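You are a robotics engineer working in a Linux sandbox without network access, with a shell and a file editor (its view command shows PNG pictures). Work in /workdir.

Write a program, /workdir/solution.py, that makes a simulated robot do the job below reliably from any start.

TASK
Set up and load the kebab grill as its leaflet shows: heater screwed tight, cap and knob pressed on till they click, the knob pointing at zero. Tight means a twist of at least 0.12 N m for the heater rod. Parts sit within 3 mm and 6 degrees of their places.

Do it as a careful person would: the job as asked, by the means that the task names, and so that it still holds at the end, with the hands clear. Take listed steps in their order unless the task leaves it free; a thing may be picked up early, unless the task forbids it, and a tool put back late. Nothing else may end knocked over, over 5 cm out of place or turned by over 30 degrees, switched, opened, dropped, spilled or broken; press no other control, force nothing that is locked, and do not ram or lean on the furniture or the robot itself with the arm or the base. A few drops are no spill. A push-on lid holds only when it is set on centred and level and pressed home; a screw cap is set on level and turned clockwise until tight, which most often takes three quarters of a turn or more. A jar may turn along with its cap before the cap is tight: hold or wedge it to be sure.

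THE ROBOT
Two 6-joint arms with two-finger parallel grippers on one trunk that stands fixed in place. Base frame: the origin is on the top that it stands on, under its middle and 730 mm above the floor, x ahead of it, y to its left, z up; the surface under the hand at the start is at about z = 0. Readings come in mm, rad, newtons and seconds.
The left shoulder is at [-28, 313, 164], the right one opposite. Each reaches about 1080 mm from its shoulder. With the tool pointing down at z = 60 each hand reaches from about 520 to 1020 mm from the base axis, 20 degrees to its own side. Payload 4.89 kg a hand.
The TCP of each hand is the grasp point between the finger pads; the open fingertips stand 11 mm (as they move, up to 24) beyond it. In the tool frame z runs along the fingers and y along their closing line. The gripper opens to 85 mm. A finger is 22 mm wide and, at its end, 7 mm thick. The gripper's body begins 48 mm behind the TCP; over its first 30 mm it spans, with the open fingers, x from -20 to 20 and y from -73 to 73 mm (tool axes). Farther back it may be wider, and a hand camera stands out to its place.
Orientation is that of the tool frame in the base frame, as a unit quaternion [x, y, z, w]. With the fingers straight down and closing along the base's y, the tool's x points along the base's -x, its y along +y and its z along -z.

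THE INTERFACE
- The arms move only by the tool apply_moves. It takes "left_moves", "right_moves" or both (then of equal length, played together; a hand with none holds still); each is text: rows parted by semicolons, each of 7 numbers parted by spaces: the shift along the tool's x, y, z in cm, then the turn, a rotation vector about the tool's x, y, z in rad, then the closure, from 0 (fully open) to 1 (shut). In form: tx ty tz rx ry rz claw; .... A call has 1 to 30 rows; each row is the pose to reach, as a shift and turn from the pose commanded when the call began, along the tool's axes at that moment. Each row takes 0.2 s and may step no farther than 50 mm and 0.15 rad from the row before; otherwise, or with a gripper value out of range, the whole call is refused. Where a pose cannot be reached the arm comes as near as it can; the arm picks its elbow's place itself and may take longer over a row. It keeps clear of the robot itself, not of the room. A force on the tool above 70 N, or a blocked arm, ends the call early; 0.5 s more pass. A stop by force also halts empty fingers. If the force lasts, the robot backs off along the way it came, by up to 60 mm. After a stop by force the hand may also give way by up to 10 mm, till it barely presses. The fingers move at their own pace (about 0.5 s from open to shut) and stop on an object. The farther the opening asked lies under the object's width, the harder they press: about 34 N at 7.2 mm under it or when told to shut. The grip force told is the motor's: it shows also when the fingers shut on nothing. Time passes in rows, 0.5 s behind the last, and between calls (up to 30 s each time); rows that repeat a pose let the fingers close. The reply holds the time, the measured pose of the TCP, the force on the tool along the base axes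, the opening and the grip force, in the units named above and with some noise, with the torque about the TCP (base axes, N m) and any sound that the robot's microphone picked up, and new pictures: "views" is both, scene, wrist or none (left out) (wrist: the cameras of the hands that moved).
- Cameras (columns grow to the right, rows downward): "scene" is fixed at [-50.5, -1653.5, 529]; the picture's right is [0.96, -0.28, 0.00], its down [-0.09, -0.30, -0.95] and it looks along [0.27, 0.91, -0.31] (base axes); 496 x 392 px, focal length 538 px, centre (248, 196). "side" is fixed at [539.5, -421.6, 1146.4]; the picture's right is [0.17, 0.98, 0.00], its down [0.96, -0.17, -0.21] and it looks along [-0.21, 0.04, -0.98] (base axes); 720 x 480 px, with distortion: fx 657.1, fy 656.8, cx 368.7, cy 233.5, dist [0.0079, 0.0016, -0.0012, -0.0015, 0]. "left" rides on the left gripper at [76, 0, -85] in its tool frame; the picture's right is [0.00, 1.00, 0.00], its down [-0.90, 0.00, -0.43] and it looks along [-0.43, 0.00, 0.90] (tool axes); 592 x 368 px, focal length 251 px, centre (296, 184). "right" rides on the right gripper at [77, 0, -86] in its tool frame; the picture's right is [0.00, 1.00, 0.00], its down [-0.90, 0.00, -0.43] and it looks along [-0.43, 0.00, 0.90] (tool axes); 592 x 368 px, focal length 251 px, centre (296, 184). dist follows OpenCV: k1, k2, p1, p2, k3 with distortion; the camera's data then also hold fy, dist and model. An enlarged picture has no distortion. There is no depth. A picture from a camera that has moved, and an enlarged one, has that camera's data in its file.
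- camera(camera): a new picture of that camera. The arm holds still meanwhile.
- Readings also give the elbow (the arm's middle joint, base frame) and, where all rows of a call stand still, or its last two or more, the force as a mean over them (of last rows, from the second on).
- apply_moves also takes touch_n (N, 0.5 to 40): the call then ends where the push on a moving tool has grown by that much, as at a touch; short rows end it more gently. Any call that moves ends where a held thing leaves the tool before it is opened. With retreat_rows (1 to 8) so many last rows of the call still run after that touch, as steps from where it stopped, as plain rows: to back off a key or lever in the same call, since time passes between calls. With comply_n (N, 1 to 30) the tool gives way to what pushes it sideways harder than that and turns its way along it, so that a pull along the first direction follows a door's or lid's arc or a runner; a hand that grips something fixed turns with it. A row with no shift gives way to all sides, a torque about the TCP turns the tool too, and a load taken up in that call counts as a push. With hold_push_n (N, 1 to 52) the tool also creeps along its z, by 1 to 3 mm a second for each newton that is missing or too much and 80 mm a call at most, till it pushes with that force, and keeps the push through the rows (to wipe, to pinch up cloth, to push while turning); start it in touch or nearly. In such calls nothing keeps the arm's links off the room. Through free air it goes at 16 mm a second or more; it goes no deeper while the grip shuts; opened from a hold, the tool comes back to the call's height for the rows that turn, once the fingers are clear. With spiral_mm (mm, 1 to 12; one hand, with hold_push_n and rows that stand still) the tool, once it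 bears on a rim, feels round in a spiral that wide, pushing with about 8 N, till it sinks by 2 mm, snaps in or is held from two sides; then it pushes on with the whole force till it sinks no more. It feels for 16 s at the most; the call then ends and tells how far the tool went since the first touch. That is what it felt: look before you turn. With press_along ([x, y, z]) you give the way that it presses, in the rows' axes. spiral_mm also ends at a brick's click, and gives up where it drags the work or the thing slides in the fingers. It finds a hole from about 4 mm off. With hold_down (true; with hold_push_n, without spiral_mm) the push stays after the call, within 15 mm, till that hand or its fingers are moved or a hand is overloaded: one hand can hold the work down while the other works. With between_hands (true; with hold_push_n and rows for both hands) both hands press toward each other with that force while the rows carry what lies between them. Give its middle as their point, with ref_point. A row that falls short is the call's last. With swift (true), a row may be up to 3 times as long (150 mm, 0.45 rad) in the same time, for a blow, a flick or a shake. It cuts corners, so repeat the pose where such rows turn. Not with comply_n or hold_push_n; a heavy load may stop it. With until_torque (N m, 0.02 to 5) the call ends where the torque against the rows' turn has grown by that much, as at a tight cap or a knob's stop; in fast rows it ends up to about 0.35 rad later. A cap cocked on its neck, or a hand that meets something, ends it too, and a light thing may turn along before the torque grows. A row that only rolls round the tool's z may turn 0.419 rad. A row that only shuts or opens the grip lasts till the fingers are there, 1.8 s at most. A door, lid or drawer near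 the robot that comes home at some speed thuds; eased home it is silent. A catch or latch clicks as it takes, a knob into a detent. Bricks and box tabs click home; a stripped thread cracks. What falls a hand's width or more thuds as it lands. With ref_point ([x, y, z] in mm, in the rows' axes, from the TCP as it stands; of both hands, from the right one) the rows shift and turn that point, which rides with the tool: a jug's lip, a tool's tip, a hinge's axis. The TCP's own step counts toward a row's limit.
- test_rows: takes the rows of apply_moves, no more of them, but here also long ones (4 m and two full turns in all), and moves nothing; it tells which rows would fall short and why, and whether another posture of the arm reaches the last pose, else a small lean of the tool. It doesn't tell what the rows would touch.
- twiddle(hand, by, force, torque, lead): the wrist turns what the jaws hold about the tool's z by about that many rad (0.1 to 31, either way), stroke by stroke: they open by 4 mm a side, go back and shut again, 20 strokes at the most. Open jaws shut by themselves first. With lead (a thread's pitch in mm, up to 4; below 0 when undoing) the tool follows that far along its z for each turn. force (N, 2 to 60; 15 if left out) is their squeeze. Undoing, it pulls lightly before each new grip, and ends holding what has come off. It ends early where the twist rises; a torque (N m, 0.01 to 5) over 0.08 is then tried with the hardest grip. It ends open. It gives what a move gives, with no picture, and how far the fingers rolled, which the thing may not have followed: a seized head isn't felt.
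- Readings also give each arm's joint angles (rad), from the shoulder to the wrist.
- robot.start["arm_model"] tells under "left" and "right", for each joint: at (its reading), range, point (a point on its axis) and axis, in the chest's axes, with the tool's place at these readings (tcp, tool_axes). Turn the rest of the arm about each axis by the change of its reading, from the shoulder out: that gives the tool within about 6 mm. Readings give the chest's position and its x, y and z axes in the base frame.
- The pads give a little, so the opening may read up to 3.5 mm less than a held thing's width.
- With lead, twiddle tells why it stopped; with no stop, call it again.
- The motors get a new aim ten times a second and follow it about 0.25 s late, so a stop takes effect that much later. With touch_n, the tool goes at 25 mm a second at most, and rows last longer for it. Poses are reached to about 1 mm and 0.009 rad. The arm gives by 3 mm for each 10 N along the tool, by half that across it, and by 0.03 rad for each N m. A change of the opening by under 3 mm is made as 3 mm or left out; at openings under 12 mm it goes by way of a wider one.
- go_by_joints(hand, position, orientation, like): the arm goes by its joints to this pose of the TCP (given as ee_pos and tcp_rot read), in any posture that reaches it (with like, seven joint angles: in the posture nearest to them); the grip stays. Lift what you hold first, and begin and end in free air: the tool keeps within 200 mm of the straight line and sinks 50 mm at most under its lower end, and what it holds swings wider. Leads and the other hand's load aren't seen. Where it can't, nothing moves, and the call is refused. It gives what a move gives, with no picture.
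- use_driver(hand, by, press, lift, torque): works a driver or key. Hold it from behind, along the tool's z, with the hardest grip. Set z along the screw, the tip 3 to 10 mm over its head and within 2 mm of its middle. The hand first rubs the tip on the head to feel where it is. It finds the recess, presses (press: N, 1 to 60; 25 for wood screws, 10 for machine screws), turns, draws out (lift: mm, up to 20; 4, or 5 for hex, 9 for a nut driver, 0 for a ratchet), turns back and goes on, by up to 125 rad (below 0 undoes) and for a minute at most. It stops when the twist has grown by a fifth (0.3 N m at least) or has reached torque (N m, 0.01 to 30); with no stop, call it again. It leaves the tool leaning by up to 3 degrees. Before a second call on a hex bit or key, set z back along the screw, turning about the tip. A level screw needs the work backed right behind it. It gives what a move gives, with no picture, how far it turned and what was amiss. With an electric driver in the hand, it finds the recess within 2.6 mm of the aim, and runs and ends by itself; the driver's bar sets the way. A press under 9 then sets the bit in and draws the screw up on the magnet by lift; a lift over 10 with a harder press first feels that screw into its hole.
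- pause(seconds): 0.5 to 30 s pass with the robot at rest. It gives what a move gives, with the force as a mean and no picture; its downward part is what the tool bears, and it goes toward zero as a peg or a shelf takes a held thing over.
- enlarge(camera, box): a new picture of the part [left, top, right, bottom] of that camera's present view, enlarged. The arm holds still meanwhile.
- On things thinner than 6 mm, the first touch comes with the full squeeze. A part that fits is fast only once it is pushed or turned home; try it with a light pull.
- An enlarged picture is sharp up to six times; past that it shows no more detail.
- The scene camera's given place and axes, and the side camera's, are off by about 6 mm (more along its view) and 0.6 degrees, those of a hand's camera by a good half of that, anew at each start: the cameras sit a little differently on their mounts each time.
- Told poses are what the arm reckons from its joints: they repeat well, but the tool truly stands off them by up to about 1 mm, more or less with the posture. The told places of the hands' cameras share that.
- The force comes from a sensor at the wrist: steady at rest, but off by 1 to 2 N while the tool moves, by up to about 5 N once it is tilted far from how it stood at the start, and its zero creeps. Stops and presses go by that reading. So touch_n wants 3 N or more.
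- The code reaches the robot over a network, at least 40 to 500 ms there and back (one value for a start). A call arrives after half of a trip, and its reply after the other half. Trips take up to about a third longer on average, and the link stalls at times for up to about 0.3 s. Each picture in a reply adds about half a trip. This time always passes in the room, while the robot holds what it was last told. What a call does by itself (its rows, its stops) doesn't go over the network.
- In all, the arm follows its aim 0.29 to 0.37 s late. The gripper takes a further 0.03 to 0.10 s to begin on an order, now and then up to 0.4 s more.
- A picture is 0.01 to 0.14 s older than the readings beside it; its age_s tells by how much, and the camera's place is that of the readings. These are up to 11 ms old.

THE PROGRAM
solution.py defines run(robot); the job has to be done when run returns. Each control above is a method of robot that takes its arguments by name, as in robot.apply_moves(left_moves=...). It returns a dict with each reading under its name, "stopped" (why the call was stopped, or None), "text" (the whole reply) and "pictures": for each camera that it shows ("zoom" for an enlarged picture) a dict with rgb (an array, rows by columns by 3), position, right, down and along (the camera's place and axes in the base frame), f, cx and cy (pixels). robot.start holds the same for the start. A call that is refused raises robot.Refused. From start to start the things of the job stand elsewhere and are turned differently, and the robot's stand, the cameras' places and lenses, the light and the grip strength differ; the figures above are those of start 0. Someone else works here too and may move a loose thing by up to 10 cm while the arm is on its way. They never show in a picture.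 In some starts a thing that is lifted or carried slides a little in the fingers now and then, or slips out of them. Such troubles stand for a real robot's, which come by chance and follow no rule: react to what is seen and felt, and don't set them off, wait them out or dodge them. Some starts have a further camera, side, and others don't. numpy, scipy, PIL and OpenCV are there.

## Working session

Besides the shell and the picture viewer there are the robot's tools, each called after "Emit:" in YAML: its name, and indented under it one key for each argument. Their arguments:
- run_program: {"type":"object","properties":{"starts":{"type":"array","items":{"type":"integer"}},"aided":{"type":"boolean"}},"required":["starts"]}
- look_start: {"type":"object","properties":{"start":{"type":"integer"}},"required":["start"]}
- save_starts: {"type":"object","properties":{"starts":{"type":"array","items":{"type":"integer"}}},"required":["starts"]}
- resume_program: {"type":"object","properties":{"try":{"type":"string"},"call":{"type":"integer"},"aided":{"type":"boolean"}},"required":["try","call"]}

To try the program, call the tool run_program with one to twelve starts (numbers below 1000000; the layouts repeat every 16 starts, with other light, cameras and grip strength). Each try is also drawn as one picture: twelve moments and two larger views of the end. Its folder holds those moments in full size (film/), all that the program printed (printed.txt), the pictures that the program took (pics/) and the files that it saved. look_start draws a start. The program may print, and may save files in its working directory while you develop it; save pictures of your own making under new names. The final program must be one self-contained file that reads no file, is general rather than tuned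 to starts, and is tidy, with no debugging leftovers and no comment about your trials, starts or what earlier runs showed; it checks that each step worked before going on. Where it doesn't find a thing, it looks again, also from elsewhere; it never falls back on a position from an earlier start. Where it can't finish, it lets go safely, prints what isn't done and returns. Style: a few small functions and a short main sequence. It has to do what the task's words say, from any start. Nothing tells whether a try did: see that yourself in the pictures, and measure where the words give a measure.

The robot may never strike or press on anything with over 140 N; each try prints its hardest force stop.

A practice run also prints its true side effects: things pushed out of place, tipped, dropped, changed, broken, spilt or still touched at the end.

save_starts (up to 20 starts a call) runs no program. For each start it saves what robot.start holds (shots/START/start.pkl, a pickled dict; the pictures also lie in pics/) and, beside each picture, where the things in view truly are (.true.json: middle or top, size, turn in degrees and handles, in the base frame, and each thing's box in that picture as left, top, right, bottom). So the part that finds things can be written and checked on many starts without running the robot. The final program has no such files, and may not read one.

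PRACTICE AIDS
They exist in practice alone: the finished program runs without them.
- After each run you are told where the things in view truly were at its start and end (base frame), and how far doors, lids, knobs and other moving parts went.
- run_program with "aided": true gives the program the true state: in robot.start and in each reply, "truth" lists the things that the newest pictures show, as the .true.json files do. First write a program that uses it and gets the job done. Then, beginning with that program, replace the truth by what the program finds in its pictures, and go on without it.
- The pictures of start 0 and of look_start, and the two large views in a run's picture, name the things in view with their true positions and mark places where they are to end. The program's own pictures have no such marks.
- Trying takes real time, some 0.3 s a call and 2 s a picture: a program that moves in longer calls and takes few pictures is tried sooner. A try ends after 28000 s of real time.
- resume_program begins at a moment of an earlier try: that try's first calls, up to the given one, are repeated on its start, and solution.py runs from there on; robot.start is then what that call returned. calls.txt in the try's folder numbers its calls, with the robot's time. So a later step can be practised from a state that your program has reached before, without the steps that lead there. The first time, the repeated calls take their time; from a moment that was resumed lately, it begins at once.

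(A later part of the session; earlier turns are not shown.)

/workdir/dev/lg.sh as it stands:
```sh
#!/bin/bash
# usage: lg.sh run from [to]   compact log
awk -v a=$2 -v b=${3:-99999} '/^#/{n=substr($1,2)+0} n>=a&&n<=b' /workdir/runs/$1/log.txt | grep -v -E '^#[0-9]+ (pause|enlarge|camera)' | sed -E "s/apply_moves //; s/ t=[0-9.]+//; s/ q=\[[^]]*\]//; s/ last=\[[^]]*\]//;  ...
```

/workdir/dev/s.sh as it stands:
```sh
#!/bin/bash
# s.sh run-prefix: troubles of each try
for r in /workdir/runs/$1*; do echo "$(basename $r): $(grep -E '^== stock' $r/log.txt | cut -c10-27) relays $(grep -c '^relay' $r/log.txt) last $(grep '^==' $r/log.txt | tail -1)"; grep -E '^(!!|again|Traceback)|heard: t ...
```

```bash
cd /workdir; dev/s.sh 043; for r in 043_start31 043_start23 043_start28; do echo $r; grep -v "^#" runs/$r/log.txt | grep -v "^  rest" | head -24 | cut -c1-200; done
```

```text
043_start23: [1, 1, 1, 8, 1, 8] relays 0 last == heater 1 736 2540
again: heater's thread has not caught;2x again: heater or its seat does not show;142 heater or its seat does not show;157 a heater is not where it was seen;202 a heater is not where it was seen;361 a heater is not where it was seen;604 a heater was not found;631 a heater is not where it was seen;714 a heater is not where it was seen;736 a heater is not where it was seen;

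043_start24: [1, 1, 1, 8, 1, 7] relays 9 last == skewer 1 1050 2624
945 no way to move skewer;955 no way to move skewer;970 no way to move skewer;986 no way to move skewer;1002 no way to move skewer;1018 no way to move skewer;1034 no way to move skewer;1050 no way to move skewer;

043_start28: [1, 1, 1, 8, 1, 8] relays 0 last == heater 1 802 2789
again: heater's thread has not caught;2x again: heater or its seat does not show;121 heater or its seat does not show;123 left arm was held up: None;124 heater is not in hand;215 a heater is not where it was seen;307 a heater is not where it was seen;552 a heater was not found;607 a heater is not where it was seen;802 a heater is not where it was seen;

043_start29: [1, 1, 1, 8, 1, 8] relays 7 last == knob 0 1109 2793
355 cup is not in hand;384 cup is not in hand;516 left HELD held thing left tool;970 skewer is not in hand;

043_start30: [1, 1, 1, 8, 1, 8] relays 9 last == knob 0 1094 2987
144 heater is not in hand;again: cup does not go down;645 skewer is not in hand;#678 THUD;678 left HELD held thing left tool;#744 THUD;744 left HELD held thing left tool;

043_start31: [1, 1, 1, 8, 1, 8] relays 0 last == heater 1 325 668
again: heater's thread has not caught;2x again: heater or its seat does not show;120 heater or its seat does not show;148 heater is caught;177 heater is caught;206 heater is caught;238 heater is caught;267 heater is caught;296 heater is caught;325 heater is caught;

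043_start31
strength 22.6
strength 20.6
== stock [1, 1, 1, 8, 1, 8] 87 271
knob cost 1.32
inspect heater [414.48, 62.46, 10.0] [0.0, 0.0, 1.0] 0.86 moved 2.51
leg 0.9 left [-0.0, -0.0, -1.0] 41.6
check heater 0.52 [-0.27, 0.21, 0.0]
  hand 0.31 [0.4, -0.6, -0.02] [-0.27, 0.17, 0.01] * 0.31 [0.44, -0.61, -0.1] [-0.31, 0.24, 0.16] 
line_up heater grill 0.32 [-0.14, -0.06, 0.0]
gap 12.32
again: the heater's thread has not caught
  hand 0.52 [-1.61, 0.26, -0.01] [0.01, 0.27, 0.01] * 0.53 [-2.62, 0.29, 1.39] [-0.01, 1.35, 0.06] 
line_up heater grill 0.1 [-1.25, -2.49, 0.0]
again: the heater or its seat does not show
  hand 0.53 [-1.39, 0.34, -0.05] [0.05, 0.35, -0.01] * 0.54 [-0.88, 0.34, -0.88] [0.07, 0.32, 0.04] 
line_up heater grill 0.1 [0.86, -0.05, 0.0]
again: the heater or its seat does not show
!! 120 the heater or its seat does not show
== heater 1 120 347
grill 0.02 [78.81, -111.81, 0.0] 0.82
inspect heater [427.98, -81.41, 82.52] [0.06, 0.04, 1.0] 0.59 moved 8.94
leg 0.87 left [-0.0, 0.0, -1.0] 41.6
check heater 0.53 [0.26, -0.1, 0.0]
!! 148 the heater is caught
043_start23
strength 44.5
strength 49.3
== stock [1, 1, 1, 8, 1, 8] 88 319
knob cost inf
stand [14.14, 14.14, 0.0] 12.0 4.42 5.45
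check grill 0.37 [0.06, 0.85, 0.0]
grill 0.41 [10.9, 10.8, 0.0] 11.93
== stand [10.96, 11.65, 0.0] [0.0, 0.0, 11.93] 4.48 107 391
inspect heater [418.62, -145.79, 10.0] [0.0, 0.0, 1.0] 0.84 moved 2.52
leg 1.73 right [0.0, -0.0, -1.0] 41.6
check heater 0.62 [-0.53, 0.38, 0.0]
  hand 0.44 [-0.53, -0.45, 0.0] [0.25, 0.34, -0.02] * 0.44 [-0.43, -0.42, -0.11] [0.28, 0.32, 0.12] 
line_up heater grill 0.3 [0.28, 0.67, 0.0]
gap 12.2
again: the heater's thread has not caught
  hand 0.46 [-1.42, -0.06, -0.03] [-0.05, -0.24, -0.01] * 0.47 [-0.62, -0.13, -1.51] [-0.19, -1.99, -0.13] 
line_up heater grill 0.09 [-1.37, 0.19, 0.0]
again: the heater or its seat does not show
  hand 0.47 [-1.53, 0.01, -0.02] [-0.12, -0.18, 0.0] * 0.48 [-0.53, -0.07, -1.79] [-0.23, -2.08, -0.07] 
line_up heater grill 0.09 [-1.42, -0.16, 0.0]
again: the heater or its seat does not show
!! 142 the heater or its seat does not show
== heater 1 142 451
grill 0.02 [-38.46, -85.49, 0.0] -0.67
043_start28
strength 33.1
strength 32.8
== stock [1, 1, 1, 8, 1, 8] 86 286
knob cost 1.23
inspect heater [414.75, 362.5, 10.0] [0.0, 0.0, 1.0] 0.84 moved 0.66
leg 1.16 left [0.0, -0.0, -1.0] 41.6
check heater 0.54 [-0.31, 0.01, 0.0]
  hand 0.32 [-1.08, -0.74, -0.03] [-0.29, 0.32, -0.01] * 0.33 [-0.82, -0.78, -0.38] [-0.36, 0.28, 0.03] 
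line_up heater grill 0.29 [-0.25, -0.19, 0.0]
gap 12.24
again: the heater's thread has not caught
  hand 0.39 [0.03, 0.45, -0.03] [0.28, 0.12, -0.02] * 0.4 [0.43, 0.51, -0.84] [0.36, 0.3, -0.25] 
line_up heater grill 0.09 [0.95, 0.97, 0.0]
again: the heater or its seat does not show
  hand 0.42 [-0.51, 0.53, -0.03] [0.29, 0.15, -0.02] * 0.42 [-0.0, 0.58, -0.58] [0.36, 0.28, -0.05] 
line_up heater grill 0.09 [1.42, 0.89, 0.0]
again: the heater or its seat does not show
!! 121 the heater or its seat does not show
== heater 1 121 372
!! 123 the left arm was held up: None
== heater 1 123 386
!! 124 the heater is not in the hand
== heater 1 124 395
grill 0.03 [55.57, 112.38, 0.0] -0.45
```

```bash
cd /workdir; wc -l src/*.py; cat src/80_steps.py
```

```text
  187 src/10_base.py
  103 src/20_view.py
  261 src/30_see.py
   70 src/35_detect.py
  227 src/40_arm.py
  196 src/50_world.py
   82 src/55_survey.py
  227 src/60_plan.py
  217 src/70_hand.py
  348 src/80_steps.py
 1918 total


# ---------------------------------------------------------------- seating and fastening

def expect_depth(arm, tool, most):
    note('depth', at(arm.T) - at(tool))
    check_grip(arm)
    if height_over(arm, tool) > most:
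        raise Trouble(f'the {arm.held.kind.name} does not go down')


def seat_heater(world, arm, seat):
    """Sets the heater on its thread; a hand that holds it from above also makes sure that the thread catches."""
    tool = line_up(world, arm, seat, 19)
    lower(arm, tool, -8)
    press(arm, 8)
    if axis_of(arm.T)[2] < -0.995:
        arm.play(np.outer(np.linspace(0.2, 1, 5), np.eye(6)[5]) * min(1.6, 2.8 - abs(arm.q[5])), hold_push_n=6)
        here = arm.T
        if not arm.glide(shift(5 * Z) @ here, 1, touch_n=6)['stopped']:
            raise Trouble("the heater's thread has not caught")
        arm.glide(here)
    check_grip(arm)


def seat_tube(world, arm, seat):
    """Lowers the tube over the heater and then over the socket."""
    lower(arm, line_up(world, arm, seat, 160), -19)
    tool = line_up(world, arm, seat, 19)
    if lower(arm, tool, 2) > 4:
        press(arm, 10, spiral_mm=4)
    expect_depth(arm, tool, 3)


def seat_on_pin(world, arm, seat):
    """Sets the cap or the knob loosely on its pin."""
    tool = line_up(world, arm, seat, HANDLING[arm.held.kind].mouth + 7)
    if lower(arm, tool, 2) > 4:
        press(arm, 9, spiral_mm=4)
    expect_depth(arm, tool, 4.5)


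def seat_cup(world, arm, seat):
    """Lowers a cup over its peg until the fingers are just above the other cups."""
    tool = line_up(world, arm, seat, HANDLING[CUP].mouth + 6)
    if lower(arm, tool, -CUP_DROP, 3) > CUP_DROP + 4:
        press(arm, 8, spiral_mm=4)
    expect_depth(arm, tool, CUP_DROP + 4)


def seat_skewer(world, arm, seat):
    """Lowers a skewer's point into its peg."""
    tool = line_up(world, arm, seat, HANDLING[SKEWER].mouth + 7)
    lower(arm, tool, 12, 3)
    expect_depth(arm, tool, 10)


def screw_tight(world, heater, seat):
    """Turns the heater from above until the twist has risen to more than is asked."""
    heater.T = world.grill.T @ seat @ shift((heater.T[2, 3] - PLATE) * Z)
    leg = grips_of(HANDLING[HEATER].holds[:1]).some([0]).on_the_spot(world, heater.T)
    reach_for(world, heater, leg)
    for _ in range(4):
        text = world.call('twiddle', hand=leg.arm.side, by=20, force=25, torque=TIGHT, lead=2.4)['text']
        leg.arm.closure = 1 - leg.arm.read('opening') / 85
        if 'rose to the torque' in text:
            let_go(leg.arm, leg.opening, 60)
            return leg.arm
    raise Trouble('the heater does not come tight')


def press_home(world, part, seat):
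    """Presses the cap or the knob on with the shut fingertips, harder and harder until it clicks."""
    part.T = world.grill.T @ seat
    leg = presses(part.kind).on_the_spot(world, part.T)
    arm, tool = leg.arm, part.T @ leg.grip
    with arm.trying(tool):
        hover_over(part, leg)
        arm.glide(shift(12 * Z) @ tool, 5, touch_n=6)
        if -9 < lower(arm, tool, 10) < 0:
            for force in (15, 25, 35, 45, 52):
                if not world.clicked:
                    press(arm, force, 8)
        let_go(arm, 0, 60)
        if not world.clicked:
            raise Trouble(f'the {part.kind.name} does not click')
    arm.grip(44)
    return arm


def set_knob(world, knob, seat):
    """Presses the knob on, and turns it until its mark points at zero."""
    arm, grips = press_home(world, knob, seat), grips_of(HANDLING[KNOB].holds[:1])
    for attempt in range(10):
        goal = world.grill.T @ seat
        angle = mark_angle(goal, world.look(knob.middle, 200, [130], base=0, wish=from_aside(attempt)))
        note('mark', angle and np.degrees(angle))
        if angle is not None and abs(angle) < rad(2):
            return None
        if angle is not None:
            knob.T, strokes = goal @ turn(Z, angle), turn(Z, np.linspace(0, -np.clip(angle, -0.5, 0.5), 9)[1:])
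            leg = grips.leg(world, grips.rate(world, knob.T), grips.rate(world, knob.T @ strokes[-1]), goal, True)
            reach_for(world, knob, leg)
            leg.arm.close_on(leg.width, 25)
            leg.arm.move(knob.T @ strokes @ inv(knob.T) @ leg.arm.T, until_torque=0.4)
            let_go(leg.arm, leg.opening)
    raise Trouble('the knob does not point at zero')


TIGHT = 0.2
SEATING = {HEATER: seat_heater, TUBE: seat_tube, CAP: seat_on_pin,
           CUP: seat_cup, SKEWER: seat_skewer, KNOB: seat_on_pin}
FASTENING = {HEATER: screw_tight, CAP: press_home, KNOB: set_knob}


def sits(world, part, seat, above=6):
    """Whether a part is where it can only be if it is on its seat."""
    local = inv(world.grill.T @ seat) @ part.T
    return norm(at(local)[:2]) < 6 and -6 < local[2, 3] < above and local[2, 2] > np.cos(rad(7))


def shows_seated(world, part, seat, views):
    goal = Part(part.kind, world.grill.T @ seat)
    fit = refine(goal, views, 6, 0.06, world.besides(part), (0.1, 0.1, part.kind is not SKEWER, 1, 1, 0), goal.T, 5)
    note('confirm', part.kind.name, fit.score, at(fit.T) - at(goal.T), np.degrees(rotvec(inv(goal.T) @ fit.T)))
    return fit.score > 0.8 * STOCK[part.kind][1] and sits(world, fit, seat)


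def finish(world, part, seat, arm=None):
    """Fastens a part that is on its seat, and makes sure of it: from where an arm stands, or else from farther off."""
    if part.kind in FASTENING:
        arm = FASTENING[part.kind](world, part, seat)
    part.T = world.grill.T @ seat
    if not (arm and shows_seated(world, part, seat, [arm.photo(part.outline(), 120)])):
        outward = unit(unit(at(part.T) - at(world.grill.T) - PLATE * Z) + Z)
        views = world.look(part.middle, 250, [300], wish=lambda sights: 20 * (1 + axis_of(sights) @ outward))
        if not shows_seated(world, part, seat, views):
            raise Trouble(f'the {part.kind.name} does not sit right')
    part.placed = True


def install(world, part, leg, seat):
    """Carries a part to its seat, seats it and lets go."""
    arm, hover = leg.arm, hover_height(part.kind)
    pick_up(world, part, leg)
    with arm.trying(leg.goal @ leg.grip):
        arm.travel(joints_for(arm.side, shift(hover * Z) @ leg.goal @ leg.grip))
        for attempt in range(3):
            try:
                SEATING[part.kind](world, arm, seat)
                break
            except Trouble as trouble:
                note('again:', trouble)
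                check_grip(arm)
                arm.glide(shift(max(0, hover - height_over(arm, leg.goal @ inv(arm.grasp))) * Z) @ arm.T, 6)
                if attempt == 2:
                    raise
    let_go(arm, leg.opening, 60)
    finish(world, part, seat, arm)


def set_aside(world, part, seat):
    """Moves a part to a free place; ground that is known only from afar is looked at first."""
    for _ in range(3):
        leg = relay_leg(world, part, seat)
        there = Part(part.kind, leg.goal)
        note('relay', leg.cost, leg.arm.side, axis_of(leg.grip), at(leg.goal), axis_of(leg.goal))
        if world.scanned(there.outline()).all():
            pick_up(world, part, leg)
            return put_down(leg)
        world.scan_closely(*world.look(there.middle, 250, [380]), there.middle)
    raise Trouble(f'no free place for the {part.kind.name}')


# ---------------------------------------------------------------- working through the leaflet

def peg_leg(world, peg, way):
    """The best grip on one of the grill's pegs that closes along a way, both in the grill's frame."""
    grips, T = grips_of([Hold(15, (PLATE + 6,), (0, 15, -15, 30, -30), (11,))] * 2), world.grill.T
    grips.poses = pointing(Z, peg, np.cross(way, Z)) @ turn(Z, np.repeat(circle(2), 5)) @ grips.poses
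    costs = np.where(np.arange(len(SPINS)) > 0, np.inf, grips.rate(world, T))
    return grips.leg(world, costs, costs, T @ shift(way), True)


def drag_grill(world, goal):
    """Takes the bare grill by the peg that has the longest way to go, and drags that one to its place."""
    grill, move = world.grill, inv(world.grill.T) @ goal
    legs = [peg_leg(world, peg, way) for peg, way in zip(PEGS, apply(move, PEGS) - PEGS)]
    leg = min(legs, key=lambda leg: leg.cost - norm(at(leg.goal) - at(grill.T)))
    reach_for(world, grill, leg)
    leg.arm.close_on(leg.width, 20)
    leg.arm.glide(leg.goal @ leg.grip, 2, touch_n=25)
    let_go(leg.arm, leg.opening)
    check_grill(world, np.linspace(0, rotvec(move)[2], 5))


def make_room(world):
    """Turns and shifts the grill a little, if it stands so that no hand could get at the knob once it is loaded."""
    T = world.grill.T
    note('knob cost', knob_cost(world, T))
    if knob_cost(world, T) < 6.5:
        return
    moves = product([0 * Z, *20 * ring(8)], rad([0, 12, -12, 19, -19, 24, -24]))
    step, angle = min(moves, key=lambda move: stand_cost(world, *move))
    goal = shift(step) @ T @ turn(Z, angle)
    note('stand', step, np.degrees(angle), knob_cost(world, goal), stand_cost(world, step, angle))
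    for _ in range(7):
        try:
            if norm(apply(world.grill.T - goal, PEGS), axis=1).max() > 5:
                drag_grill(world, goal)
        except Trouble as trouble:
            note('!!', world.robot.n, trouble)
            empty_hands(world)
            check_grill(world, np.linspace(0, rotvec(inv(world.grill.T) @ goal)[2], 5))
    note('== stand', at(world.grill.T) - at(T), np.degrees(rotvec(inv(T) @ world.grill.T)), knob_cost(world, world.grill.T), world)


def open_seats(world, kind):
    """The seats of a kind that are still empty, those far from the shoulders and the waiting parts first."""
    taken = [at(part.T) for part in world.all(kind) if part.placed]
    seats = [s for s in HANDLING[kind].seats if all(norm(at(world.grill.T @ s) - place) > 20 for place in taken)]
    shoulders = [arm.base for arm in world.arms]
    waiting = [part.middle for part in world.loose(kind)] or [world.grill.middle]

    def remoteness(seat):
        return np.dot([norm(at(world.grill.T @ seat) - places, axis=1).min() for places in (shoulders, waiting)], (3, 1))
    return sorted(seats, key=remoteness, reverse=True)


def on_the_grill(world):
    """The loose parts that reach over the grill's plate."""
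    room = cylinder(at(world.grill.T) + PLATE * Z, at(world.grill.T) + 250 * Z, 106)[None]
    return [part for part in world.parts if not part.placed and cylinder_distance(part.spheres()[:, :3], room).min() < 0]


def look_for(world, kind, hints, most):
    """Searches the table for a missing part, in so many places at most, beginning near the hints."""
    places = grid(np.arange(60, 600, 170), world.grill.middle[1] + np.arange(-660, 700, 220), [0])
    places = sorted([*(np.multiply(hints, (1, 1, 0))), *places], key=lambda p: norm((p - hints)[:, :2], axis=1).min())
    count = len(world.all(kind))
    for middle in places[:most] if count < STOCK[kind][0] else ():
        with suppress(Trouble):
            views = world.look(middle, 380, [600], wish=from_aside(world.searches))
            world.take_stock([kind], views, middle[:2] + [[-190], [190]])
        note('look_for', kind.name, middle, [(at(p.T).round(), axis_of(p.T).round(2), p.score) for p in world.all(kind)[count:]])
        if len(world.all(kind)) > count:
            return
    world.searches += 1


def next_part(world, kind):
    """The loose part to be moved next: one that is in the way, else one of the kind that lies free and handy."""
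    while world.lost:
        part = world.lost.pop()
        look_for(world, part.kind, [part.middle], 5)
    if not world.loose(kind):
        middle = np.r_[np.mean(usual_box(world, kind), 0), 0]
        look_for(world, kind, [middle] + [arm.base + 110 * unit(middle - arm.base) for arm in world.arms], 30)
    choice = on_the_grill(world) or world.loose(kind)
    if not choice:
        raise Trouble(f'a {kind.name} was not found')
    return min(choice, key=lambda part: (part.tries, burden(world, part), norm(part.middle - world.grill.middle)))


def advance(world, kind):
    """Does the next thing towards filling a seat of a kind."""
    part = next_part(world, kind)
    part.tries += 1
    if part.tries > 2:
        middle = part.middle if part.tries % 2 else world.grill.middle
        with suppress(Trouble):
            world.see_through(*world.look(middle, 520, [760], wish=from_aside(part.tries)), middle)
    for _ in range(3):
        inspect(world, part)
        seats = open_seats(world, part.kind)
        for seat in seats if part.kind is kind else ():
            if sits(world, part, seat, 15 if kind is HEATER else 6) and (kind not in FASTENING or part.tries % 2 == 0):
                return finish(world, part, seat)
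        seat = next((s for s in seats if seat_costs(world, part.kind, s)[1].min() < np.inf), seats[0])
        grips, end = seat_costs(world, part.kind, seat)
        if part.kind is kind and end.min() == np.inf and not on_the_grill(world):
            raise Trouble(f"the {kind.name}'s seat is out of reach")
        leg = grips.leg(world, grips.rate(world, part.T), end, world.grill.T @ seat, kind is KNOB)
        note('leg', leg.cost, leg.arm.side, axis_of(leg.grip), leg.opening)
        if part.kind is kind and leg.cost < np.inf:
            return install(world, part, leg, seat)
        set_aside(world, part, seat)
        if part.kind is not kind or on_the_grill(world):
            break


def empty_hands(world):
    """Puts down what is still held, strikes off what has slipped out, and takes the hands up."""
    for arm in world.arms:
        if arm.held and in_hand(arm):
            put_down(way_down(world, arm))
        elif arm.held:
            world.lose(let_go(arm, max(arm.read('opening'), arm.width) + 8))
        elif at(arm.T)[2] < 250:
            arm.glide(shift(RISE * Z) @ arm.T, 12)


def fill(world, kind):
    """Fills all seats of a kind; after a trouble it tidies up and goes on, unless many moves have filled none."""
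    idle, trouble = 0, None
    while open_seats(world, kind):
        left = len(open_seats(world, kind))
        try:
            if trouble:
                empty_hands(world)
                check_grill(world)
            trouble = None
            advance(world, kind)
        except Trouble as error:
            trouble = error
            note('!!', world.robot.n, trouble)
        idle = idle + 1 if len(open_seats(world, kind)) == left else 0
        note('==', kind.name, len(open_seats(world, kind)), world)
        if idle > PATIENCE:
            raise trouble or Trouble(f'no {kind.name} gets to its seat')


def stand_clear(world):
    """Lets go of whatever is held, at the worst by lowering it until it touches, and takes both arms out of the way."""
    with suppress(Trouble):
        empty_hands(world)
    for arm in world.arms:
        with suppress(Trouble):
            if arm.held:
                lower(arm, arm.T, at(arm.T)[2])
                let_go(arm, arm.width + 10)
            arm.rest()


def run(robot):
    world = World(robot)
    try:
        survey(world)
        note('== stock', [len(world.all(kind)) for kind in STOCK], world)
        make_room(world)
        for kind in HANDLING:
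            fill(world, kind)
    except Trouble as trouble:
        print(f'Stopped: {trouble}.')
    stand_clear(world)
    missing = {kind.name: STOCK[kind][0] - len(world.all(kind)) + len(world.loose(kind)) for kind in HANDLING}
    missing = ', '.join(f'{count} x {name}' for name, count in missing.items() if count)
    print(f'Not in place: {missing}.' if missing else 'The grill is set up and loaded.')
```

```bash
cd /workdir; cat dev/c.sh; cat dev/t.sh; cat dev/s.sh; cat dev/go.sh; cat dev/build.sh; ls runs | tail -20
```

```text
#!/bin/bash
W=${W:-600} /workdir/dev/lg.sh "$@" | sed -E "s/,'press_along': \[[^]]*\]//; s/\{'touch_n': ([0-9]+)\}/T\1/; s/the force on the tool changed.*/TOUCH/; s/; the commanded pose.*//; s/stopped in row ([0-9]+) \([a-z ]*\)/stop\1/; s/ hardest press of base.*//" | cut -c1-${C:-190}
#!/bin/bash
# t.sh run from [to]: terse trace
awk -v a=$2 -v b=${3:-99999} '/^#/{n=substr($1,2)+0} n>=a&&n<=b&&/^(!!|==|relay|leg|inspect|look_for|again|mark|grill)/' /workdir/runs/$1/log.txt | sed -E 's/, /,/g; s/np.float64//g; s/array//g; s/([0-9]{2,})\.[0-9]+/\1/g; s/(\.[0-9])[0-9]+/\1/g; s/-0\.0/0/g; s/\.0\b//g; s/inspect /i /; s/skewer/sk/; s/ moved.*//; s/leg inf.*/INF/' | tr '\n' ';' | cut -c1-${W:-1500}; echo
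#!/bin/bash
# s.sh run-prefix: troubles of each try
for r in /workdir/runs/$1*; do echo "$(basename $r): $(grep -E '^== stock' $r/log.txt | cut -c10-27) relays $(grep -c '^relay' $r/log.txt) last $(grep '^==' $r/log.txt | tail -1)"; grep -E '^(!!|again|Traceback)|heard: thud' $r/log.txt | sed -E 's/^(#[0-9]+).*heard: thud.*/\1 THUD/; s/the (left|right) arm was held up: stopped in row [0-9]+ \([a-z ]*\): /\1 HELD /; s/; the commanded.*//; s/^!! //; s/the //g' | cut -c1-70 | uniq -c | sed -E 's/^ +1 //; s/^ +([0-9]+) /\1x /' | tr '\n' ';' | cut -c1-${W:-700}; echo; done
#!/bin/bash
# go.sh [run call]: dev build, optionally resuming from a checkpoint
cd /workdir; if [ -n "$1" ]; then echo "RESUME='/workdir/runs/$1/ck_$2.pkl'"; else echo "RESUME=None"; fi > tmp/resume.py
dev/build.sh dev/log.py dev/ck.py tmp/resume.py ${MAIN:-dev/m_try.py}; echo "def note(*a): pass" >> dev/lib.py; (cd tmp; python3 -c "import sys; sys.path.insert(0,'..'); import solution")
#!/bin/bash
# usage: build.sh [extra files...]  -> solution.py
cd /workdir; cat src/[0-8]*.py "$@" > solution.py; cat src/[0-8]*.py > dev/lib.py
037_start17
037_start19
037_start20
037_start23
037_start26
037_start27
038_start26
039_start26
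040_start23
040_start26
041_start19
041_start24
042_start19
042_start24
043_start23
043_start24
043_start28
043_start29
043_start30
043_start31
```

```bash
cd /workdir; cat src/70_hand.py; cat src/40_arm.py
```

```text
# ---------------------------------------------------------------- handling a part

def at_rest(fit, views, others):
    """A fit made anew for a part that stands or lies flat on the table or a board, unless the views speak against that."""
    kind, up = fit.kind, round(fit.T[2, 2])
    axis = up * Z if up else unit(axis_of(fit.T) * (1, 1, 0))
    bottom = fit.middle[2] - (kind.length / 2 if up else kind.radius)
    middle = fit.middle + (World.BOARD * (bottom > 5.5) - bottom) * Z
    level = Part(kind, pointing(axis, middle) @ inv(kind.middle))
    level = refine(level, views, 3, 0.02, others, (1, 1, 0, 0, 0, not up), shift(middle), 3)
    nearly = axis @ axis_of(fit.T) > np.cos(rad(7 if up else 3.5))
    note('  rest', fit.score, level.score, bottom, axis_of(fit.T))
    if -8 < bottom < 14 and (nearly or level.score > 0.9 * fit.score):
        return Part(kind, level.T, 1.1 * max(fit.score, level.score))
    return Part(kind, pointing(axis_of(fit.T), at(fit.T)), fit.score)


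def fit_closely(world, part, views):
    """A part's pose from close views; a small one is tried in all its attitudes."""
    kind, others, guesses = part.kind, world.besides(part), [part.T]
    if kind.length < 30:
        guesses += [shift(part.middle - at(T @ kind.middle)) @ T for group in attitudes_of(kind) for T in group]
    swing = 0.06 if kind in (HEATER, TUBE) else 0.2
    fits = [at_rest(refine(Part(kind, T), views, 9, swing, others, rounds=6), views, others) for T in guesses]
    return max(fits, key=lambda fit: fit.score * (0.7 if fit.T[2, 2] < -0.5 else 1))


def from_aside(turns):
    """A wish to look straight down at first, and from another side with every turn after that."""
    wanted = axis_of(turn(Z, 2.4 * turns) @ turn(Y, 0.35 * (turns > 0)) @ DOWN)
    return lambda sights: 20 * (1 - axis_of(sights) @ wanted)


def inspect(world, part):
    """Measures a loose part and the ground around it from close by; a part that is not there is struck off."""
    kind = part.kind
    middle = at(part.T @ shift(0.65 * kind.length * Z))
    views = world.look(middle, 250, [330 if kind.length > 100 else 220], wish=from_aside(part.tries - 1))
    fit = fit_closely(world, part, views)
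    note('inspect', kind.name, at(fit.T), axis_of(fit.T), fit.score, 'moved', norm(fit.middle - part.middle))
    if fit.score < STOCK[kind][1]:
        world.lose(part)
        world.mirages.append(part)
        raise Trouble(f'a {kind.name} is not where it was seen')
    part.T, part.score = fit.T, fit.score
    world.scan_closely(*views, middle)
    if kind is KNOB:
        find_mark(world, part, views)


def find_mark(world, knob, views):
    """Turns the knob's frame so that its z comes out of the marked end and its x runs along the mark."""
    over = knob.T @ shift(KNOB.length * Z) @ DOWN
    for T in sorted([knob.T, over], key=lambda T: -T[2, 2]):
        if abs(T[2, 2]) < 0.8:
            wanted = unit(axis_of(T) + Z)
            views = world.look(knob.middle, 220, [150], base=0, wish=lambda sights: 30 * (1 + axis_of(sights) @ wanted))
        angle = mark_angle(T, views)
        if angle is not None or T[2, 2] < -0.8 and knob.tries > 2:
            knob.T = T @ turn(Z, angle or 0)
            return
    raise Trouble("the knob's mark does not show")


def hover_over(part, leg):
    """Takes the hand, opened for a grip, above a part."""
    if leg.cost == np.inf:
        raise Trouble(f'the {part.kind.name} is out of reach')
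    leg.arm.other.rest()
    leg.arm.grip(leg.opening)
    leg.arm.travel(joints_for(leg.arm.side, shift(RISE * Z) @ part.T @ leg.grip))


def reach_for(world, part, leg):
    """Checks from above that the part is still there, and takes the open hand down around it."""
    arm, name = leg.arm, part.kind.name
    with arm.trying(part.T @ leg.grip):
        hover_over(part, leg)
        view = arm.photo(part.outline(), 110)
        seen = refine(part, [view], 4, 0.03, world.besides(part), (1, 1, 0, 0, 0, not part.upright), shift(part.middle))
        note('check', name, seen.score, seen.middle - part.middle)
        if seen.score < 0.7 * STOCK.get(part.kind, (1, 0.25))[1] or norm(seen.middle - part.middle) > 5:
            raise Trouble(f'the {name} has been moved')
        part.T = seen.T
        if not arm.glide(shift(20 * Z) @ part.T @ leg.grip, 5, touch_n=6)['stopped']:
            arm.glide(part.T @ leg.grip, 2, touch_n=4)
        if norm(at(arm.T) - at(part.T @ leg.grip)) > 4:
            raise Trouble(f'the fingers met something beside the {name}')


def pick_up(world, part, leg):
    arm, step = leg.arm, sidestep(world, part)
    reach_for(world, part, leg)
    arm.close_on(leg.width, HANDLING[part.kind].force)
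    grasp, start = inv(arm.T) @ part.T, arm.T
    arm.held, arm.grasp = part, pointing(axis_of(grasp) * (1, 0, 1), at(grasp) * (1, 0, 1), grasp[:3, 0])
    world.clicked = False
    check_grip(arm)
    if arm.move(shift([step + z * Z for z in (3, 7, 12)]) @ start, touch_n=10)['stopped'] and in_hand(arm):
        arm.glide(start)
        let_go(arm, leg.opening)
        raise Trouble(f'the {part.kind.name} is caught')
    check_grip(arm)
    arm.glide(shift(RISE * Z) @ start, 15)
    check_grip(arm)


def in_hand(arm):
    return -4.5 < arm.read('opening') - arm.width < 3 and arm.read('gripper_force') > 4


def check_grip(arm):
    if not in_hand(arm):
        raise Trouble(f'the {arm.held.kind.name} is not in the hand')


def let_go(arm, opening, rise=RISE):
    """Opens the hand and takes it up; gives the part that it held."""
    part = arm.held
    if part:
        part.T, arm.held = arm.holding().T, None
    arm.grip(opening)
    arm.glide(shift(rise * Z) @ arm.T, 12)
    return part


def put_down(leg):
    """Takes the held part to the leg's goal and sets it down there."""
    arm, tool = leg.arm, leg.goal @ leg.grip
    with arm.trying(tool):
        arm.travel(joints_for(arm.side, shift(RISE * Z) @ tool))
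    check_grip(arm)
    if not arm.glide(shift(18 * Z) @ tool, 5, touch_n=5)['stopped']:
        arm.glide(shift(-1 * Z) @ tool, 1.5, touch_n=3)
    check_grip(arm)
    let_go(arm, leg.opening)


def fit_in_hand(arm, view, others):
    """The held part's pose: much as it was gripped, unless the view clearly says that it has slid between the pads."""
    held, pads = arm.holding(), arm.T @ shift((fingertip(arm.width) - 11) * Z)
    firm = (1, 0.6, 0.1, 0.2, 1 if held.kind is SKEWER else 0.3, 0.1)
    fits = [refine(held, [view], 1.5, 0.02, others, firm, pads, 3, 0.2)]
    for pivot in (0, -0.17, 0.17, -0.35, 0.35):
        slid = Part(held.kind, pads @ turn(Y, pivot) @ inv(pads) @ held.T)
        fits.append(refine(slid, [view], 4, 0.08, others, (1, 0.3, 1, 0.1, 1, 0.1), pads, 5, 0.2))
    slides = inv(pads) @ np.array([fit.T for fit in fits]) @ inv(held.T) @ pads
    likely = np.exp(-(norm(at(slides), axis=1) / 16) ** 2 - dot(rotvec(slides), rotvec(slides))) * ([1.3] + [1] * 5)
    note('  hand', *[x for j in (0, 1 + np.argmax((likely * [f.score for f in fits])[1:])) for x in (fits[j].score, at(slides[j]), np.degrees(rotvec(slides[j])), '*' * int(j == np.argmax(likely * [f.score for f in fits])))])
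    return fits[np.argmax(likely * [fit.score for fit in fits])]


def sight_seat(world, arm, seat):
    """Measures the held part and the grill in one view; gives the part's pose now and at its seat."""
    kind = arm.held.kind
    check_grip(arm)
    pegs = apply(world.grill.T, PEGS + PEG_TOP * Z)
    pegs = pegs[np.argsort(norm(pegs - at(world.grill.T @ seat) + 60 * arm.T[:3, 0], axis=1))[:2]]
    view = arm.photo(np.vstack([arm.holding().outline(), at(world.grill.T @ seat), pegs]), 150)
    others = [part for part in world.parts if part is not arm.held and part is not world.grill]
    held = fit_in_hand(arm, view, others)
    grill = Part(READY_GRILL if kind is SKEWER else GRILL, world.grill.T)
    grill = refine(grill, [view], 4, 0.01, others + [held], (1, 1, 0, 0, 0, 1), grill.T)
    note('line_up', kind.name, 'grill', grill.score, at(grill.T) - at(world.grill.T))
    if min(held.score, grill.score) < 0.1:
        raise Trouble(f'the {kind.name} or its seat does not show')
    if kind is KNOB:
        held.T = held.T @ turn(Z, mark_angle(held.T, [view]) or 0)
    arm.grasp = inv(arm.T) @ held.T
    world.move_grill(grill.T)
    goal = world.grill.T @ seat
    return held.T, goal if kind is KNOB else pointing(Z, at(goal), held.T[:3, 0])


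def line_up(world, arm, seat, height):
    """Brings the held part to a height right above its seat; gives the tool's pose at the seat."""
    for _ in range(4):
        now, goal = sight_seat(world, arm, seat)
        tool = goal @ inv(arm.grasp)
        q = joints_for(arm.side, shift(np.outer([height, CUP_DROP * (arm.held.kind is CUP)], Z)) @ tool)
        if arm.clearance(q, world.obstacles(arm), arm.width).min() < -4:
            raise Trouble(f'the {arm.held.kind.name} has slid too far in the hand')
        steady(arm, shift(height * Z) @ tool)
        if norm((at(now) - at(goal))[:2]) < 3 and norm(rotvec(goal @ inv(now))) < 0.04:
            return tool
    raise Trouble(f'the {arm.held.kind.name} could not be lined up')


def steady(arm, tool):
    """Takes the tool to a pose, and corrects what it still lacks, as it counts at the held part's lower end."""
    for _ in range(3):
        if arm.glide(tool, 6, touch_n=8)['stopped']:
            raise Trouble(f'the {arm.held.kind.name} met something')
        if norm(at((arm.T - tool) @ arm.grasp)[:2]) < 0.4:
            break


def height_over(arm, tool):
    return (at(arm.T) - at(tool))[2]


def lower(arm, tool, depth=0.0, force=5):
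    """Lowers the tool gently towards a pose, or a depth beyond it; gives how far above it the tool has stopped."""
    gap = height_over(arm, tool)
    while gap + depth > 0.5:
        gap = max(gap - 55, -depth)
        if arm.glide(shift(gap * Z) @ tool, 2, touch_n=force)['stopped']:
            break
    note('gap', height_over(arm, tool))
    return height_over(arm, tool)


def press(arm, force, rows=2, **options):
    """Pushes straight down with a force."""
    return arm.play(np.zeros((rows, 6)), hold_push_n=force, press_along=(-arm.T[2, :3]).tolist(), **options)


# ---------------------------------------------------------------- the room and the arms

class Relief:
    """Heights over a grid of cells, and the distance from them."""

    def __init__(self, heights, corner, cell, reach):
        self.heights, self.corner, self.cell = heights, np.r_[corner, 0], cell
        levels = np.arange(0, heights.max() + reach + cell, cell)
        flat = np.stack([cv2.distanceTransform(np.uint8(heights < z), cv2.DIST_L2, 5) for z in levels])
        flat = np.minimum(flat, reach / cell + 1) ** 2
        squared = flat.copy()
        for k in range(1, int(reach / cell) + 1):
            np.minimum(squared[k:], flat[:-k] + k * k, out=squared[k:])
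        self.field = np.moveaxis((np.sqrt(squared) - 0.5) * cell, 0, -1)
        self.reach = reach

    def distance(self, points):
        cells = np.moveaxis((points - self.corner) / self.cell, -1, 0)
        distance = ndimage.map_coordinates(self.field, cells, order=1, cval=self.reach)
        return np.where(distance < self.reach - self.cell, distance, 1e3)

    def height(self, points):
        cells = np.moveaxis((points - self.corner)[..., :2] / self.cell, -1, 0)
        return ndimage.map_coordinates(self.heights, cells, order=0, cval=1e3)


class Arm:
    """One arm: its state, its camera, and its moves; `grasp` is the held part's pose in the tool's frame."""

    def __init__(self, world, side):
        self.world, self.side = world, side
        self.mount = np.eye(4)
        self.held, self.grasp, self.width = None, np.eye(4), 0
        self.closure, self.strength, self.failed = 0.0, 50, []
        self.base = SHOULDER * MIRROR[side]

    def read(self, name):
        return np.array(self.world.readings[f'{self.side}_{name}'])

    @property
    def T(self):
        return pose(Rotation.from_quat(self.read('tcp_rot')).as_matrix(), self.read('ee_pos'))

    @property
    def q(self):
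        return np.delete(self.read('joint angles'), 2)

    @property
    def other(self):
        return next(arm for arm in self.world.arms if arm is not self)

    @contextmanager
    def trying(self, tool):
        """Keeps a tool pose in mind as one to be avoided, if what is done there ends in trouble."""
        self.failed.append(tool)
        yield
        self.failed.pop()

    def spheres(self):
        centres, radii, _ = link_spheres(skeleton(self.side, self.q)[0])
        hand = hand_spheres(self.read('opening'))
        foot = [(*self.base[:2], z, 74) for z in (0, 50, 100, 164)]
        return np.vstack([foot, np.c_[centres, radii + 4], np.c_[apply(self.T, hand[:, :3]), hand[:, 3]]])

    def cylinders(self, q):
        links, tool = skeleton(self.side, q)
        links.append((at(tool) - 110 * axis_of(tool), at(tool) - 10 * axis_of(tool), 100))
        links[2:] = [(a, b, r + 35) for a, b, r in links[2:]]
        return np.array([cylinder(a - 0.6 * r * unit(b - a), b + 0.6 * r * unit(b - a), r) for a, b, r in links])

    def yaw_towards(self, point):
        x, y, _ = (point - self.base) * MIRROR[self.side]
        return np.arctan2(y, x)

    def yaw_range(self, yaw, solids):
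        """How far the shoulder can turn either way from a yaw before it meets one of the solids."""
        q = np.outer(np.arange(-2.9, 2.9, 0.05), np.eye(6)[0])
        centres, radii, numbers = link_spheres(skeleton(self.side, q)[0])
        blocked = q[(cylinder_distance(centres, solids) - radii)[:, numbers == 1].min(1) < 5, 0]
        return blocked[blocked < yaw].max(initial=-3), blocked[blocked >= yaw].min(initial=3)

    def resting(self):
        """Joint angles that keep the arm up, with its shoulder turned off the table as far as there is room."""
        options = np.array([[yaw, -0.4, 0.9, 0.5, np.pi / 2, yaw] for yaw in (1.5, 1.1, 0.7, 0.3, -0.1, -0.9, -1.3, -2.2)])
        low, high = self.yaw_range(self.q[0], self.world.solids())
        room = self.clearance(options, self.world.obstacles(self, np.zeros((0, 7))), 85)
        return options[np.argmax(np.minimum(room, 10) + 1e4 * ((low < options[:, 0]) & (options[:, 0] < high)))]

    def rest(self):
        if np.abs(self.q - self.resting()).max() > 0.1:
            self.travel(self.resting())

    def gaps(self, q, distance, opening=None):
        """How far the spheres of arm, hand and load keep from the robot and from `distance`, and their radii.

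        With an opening given, the hand counts as empty."""
        hand = hand_spheres(self.read('opening') if opening is None else opening)
        load = Part(self.held.kind, self.grasp).spheres() if self.held and opening is None else np.zeros((0, 4))
        load[:, 3] += 0.08 * norm(load[:, :3], axis=1)
        links, tool = skeleton(self.side, q)
        centres, radii, numbers = link_spheres(links)
        centres = np.concatenate([centres, apply(tool, hand[:, :3]), apply(tool, load[:, :3])], 1)
        radii, numbers = np.r_[radii, hand[:, 3], load[:, 3]], np.r_[numbers, [8] * len(hand), [9] * len(load)]
        gaps, own = distance(centres), numbers < 9
        gaps = np.minimum(gaps, np.where(own & (numbers >= 4), cylinder_distance(centres, FEET), np.inf))
        for k, first, keep_out in ((0, 4, 8), (1, 5, 20), (2, 5, 20), (4, 7, 0)):
            a, b, r = links[k]
            gaps = np.minimum(gaps, np.where(numbers >= first, segment_distance(centres, a, b) - r - keep_out * own, np.inf))
        head = (at(tool) - TOOL * axis_of(tool) - self.base) * MIRROR[self.side]
        gaps[:, 3] = np.minimum(gaps[:, 3], head[:, 0] * np.cos(q[:, 0]) + head[:, 1] * np.sin(q[:, 0]) + 20)
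        return gaps - radii - np.clip(radii / 6 - 1, 0, 5), radii

    def clearance(self, q, distance, opening=None):
        q = np.reshape(q, (-1, 6))
        return np.where(np.isfinite(q).all(1), self.gaps(np.nan_to_num(q), distance, opening)[0].min(1), -1e3)

    def move(self, targets, **options):
        """Plays tool poses as rows; the grip stays as self.closure says."""
        steps = inv(self.T) @ np.asarray(targets)
        return self.play(np.c_[at(steps) / 10, rotvec(steps)], **options)

    def play(self, rows, **options):
        text = ';'.join(' '.join(f'{v:.4f}' for v in (*row, self.closure)) for row in rows)
        return self.world.call('apply_moves', **{f'{self.side}_moves': text}, **options)

    def follow(self, path, speed=32):
        """Goes along a path of joint angles, easing in and out."""
        for start, end in zip(path, path[1:]):
            tools = skeleton(self.side, np.linspace(start, end, 40))[1]
            steps = inv(tools[:-1]) @ tools[1:]
            pace = max(norm(at(steps), axis=1).max() / speed, norm(rotvec(steps), axis=1).max() / 0.12)
            count = int(39 * max(pace, np.abs(end - start).max() / 39 / 0.14)) + 3
            weights = np.minimum(np.minimum(np.arange(count) + 1, np.arange(count, 0, -1)) / 2.5, 1)
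            tools = skeleton(self.side, start + (end - start) * (np.cumsum(weights) / weights.sum())[:, None])[1]
            for rows in np.array_split(tools, (count + 29) // 30):
                reply = self.move(rows)
                if reply['stopped'] or norm(at(self.T) - at(rows[-1])) > 12:
                    raise Trouble(f"the {self.side} arm was held up: {reply['stopped']}")

    def route(self, goal, distance, margin):
        """A path of joint angles to the goal that keeps clear: straight, over the top, or by two random trees."""
        start = self.q
        ends = [np.minimum(gaps, max(gaps.min(), 2)) - 1 for gaps in self.gaps(np.array([start, goal]), distance)[0]]

        def free(a, b):
            if np.isnan(b).any():
                return False
            q = np.linspace(a, b, int(np.abs(b - a) @ (700, 700, 600, 400, 400, 200) / 15) + 2)
            near = [gaps + 50 * np.abs(q - end).max(1, keepdims=True) for gaps, end in zip(ends, (start, goal))]
            least = np.minimum(margin, np.minimum(*near))
            return all((self.gaps(q[k::4], distance)[0] >= least[k::4]).all() for k in range(min(4, len(q))))

        trees = [[(start,)], [(goal,)]]
        for tree, rise in product(trees, (50, 110, 180)):
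            q = joints_for(self.side, shift(rise * Z) @ skeleton(self.side, tree[0][0])[1])
            tree += [tree[-1] + (q,)] if free(tree[-1][-1], q) else []
        pairs = sorted(product(*trees), key=lambda pair: len(pair[0]) + len(pair[1]))
        path = next((a + b[::-1] for a, b in pairs if free(a[-1], b[-1])), None)
        for k in range(1200):
            if path:
                break
            grown, other = trees[k % 2], trees[1 - k % 2]
            aim = np.clip(start + (goal - start) * rng.random() + rng.normal(size=6) * (0.4 + k / 600), *LIMITS.T)
            branch = min(grown, key=lambda b: norm(b[-1] - aim))
            q = branch[-1] + (aim - branch[-1]) * min(1, rng.uniform(0.15, 0.8) / norm(aim - branch[-1]))
            if free(branch[-1], q):
                grown.append(branch + (q,))
                meeting = min(other, key=lambda b: norm(b[-1] - q))
                if free(q, meeting[-1]):
                    path = (grown[-1] + meeting[::-1])[::-1 if k % 2 else 1]
        if not path:
            return None
        short = [0]
        while short[-1] < len(path) - 1:
            i = short[-1]
            short.append(next(j for j in range(len(path) - 1, i, -1) if j == i + 1 or free(path[i], path[j])))
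        return [path[i] for i in short]

    def travel(self, goal):
        distance = self.world.obstacles(self, self.other.cylinders(self.other.q))
        path = np.isfinite(goal).all() and (self.route(goal, distance, 12) or self.route(goal, distance, 3))
        if not path:
            raise Trouble(f'no free way for the {self.side} arm')
        self.follow(path)

    def glide(self, target, step=20, **options):
        """Moves the tool in a straight line."""
        whole = inv(self.T) @ target
        count = int(max(norm(at(whole)) / step, norm(rotvec(whole)) / 0.08)) + 1
        share = np.linspace(0, 1, min(count, 30) + 1)[1:, None]
        return self.play(share * np.r_[at(whole) / 10, rotvec(whole)], **options)

    def grip(self, opening):
        closure, self.closure = self.closure, float(np.clip(1 - opening / 85, 0, 1))
        if closure != self.closure:
            self.play(np.zeros((1, 6)))

    def close_on(self, width, force):
        """Shuts the grip on a thing in stages, so that the fingers meet it slowly."""
        for opening in (width + 5, width + 1.7):
            if self.read('opening') > opening + 2.5:
                self.grip(opening)
        self.grip(width - 7.2 * force / self.strength)
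        self.width = width

    def holding(self):
        """The held part, where it is now."""
        return Part(self.held.kind, self.T @ self.grasp)

    def photo(self, points=None, least=0):
        """A view from the hand's camera: all of it, or enlarged around some points, to a field at least so wide."""
        self.world.call('pause', seconds=0.5)
        if points is None:
            picture = self.world.call('camera', camera=self.side)['pictures'][self.side]
        else:
            wide = self.world.wide[self.side]
            local = apply(inv(self.T @ CAMERA @ self.mount), np.reshape(points, (-1, 3)))
            size = np.array(wide['rgb'].shape[1::-1])
            pixels = np.clip((wide['cx'], wide['cy']) + wide['f'] * local[:, :2] / np.maximum(local[:, 2:], 1), 0, size)
            share = max(*(np.ptp(pixels, axis=0) / size * 1.15), least * wide['f'] / local[:, 2].mean() / size[0])
            half = size * np.clip(share, 1 / 6, 1) / 2
            centre = np.clip((pixels.min(0) + pixels.max(0)) / 2, half, size - half)
            box = np.r_[centre - half, centre + half].round().astype(int).tolist()
            picture = self.world.call('enlarge', camera=self.side, box=box)['pictures']['zoom']
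        return View(picture, self, self.world.robot_spheres())
```

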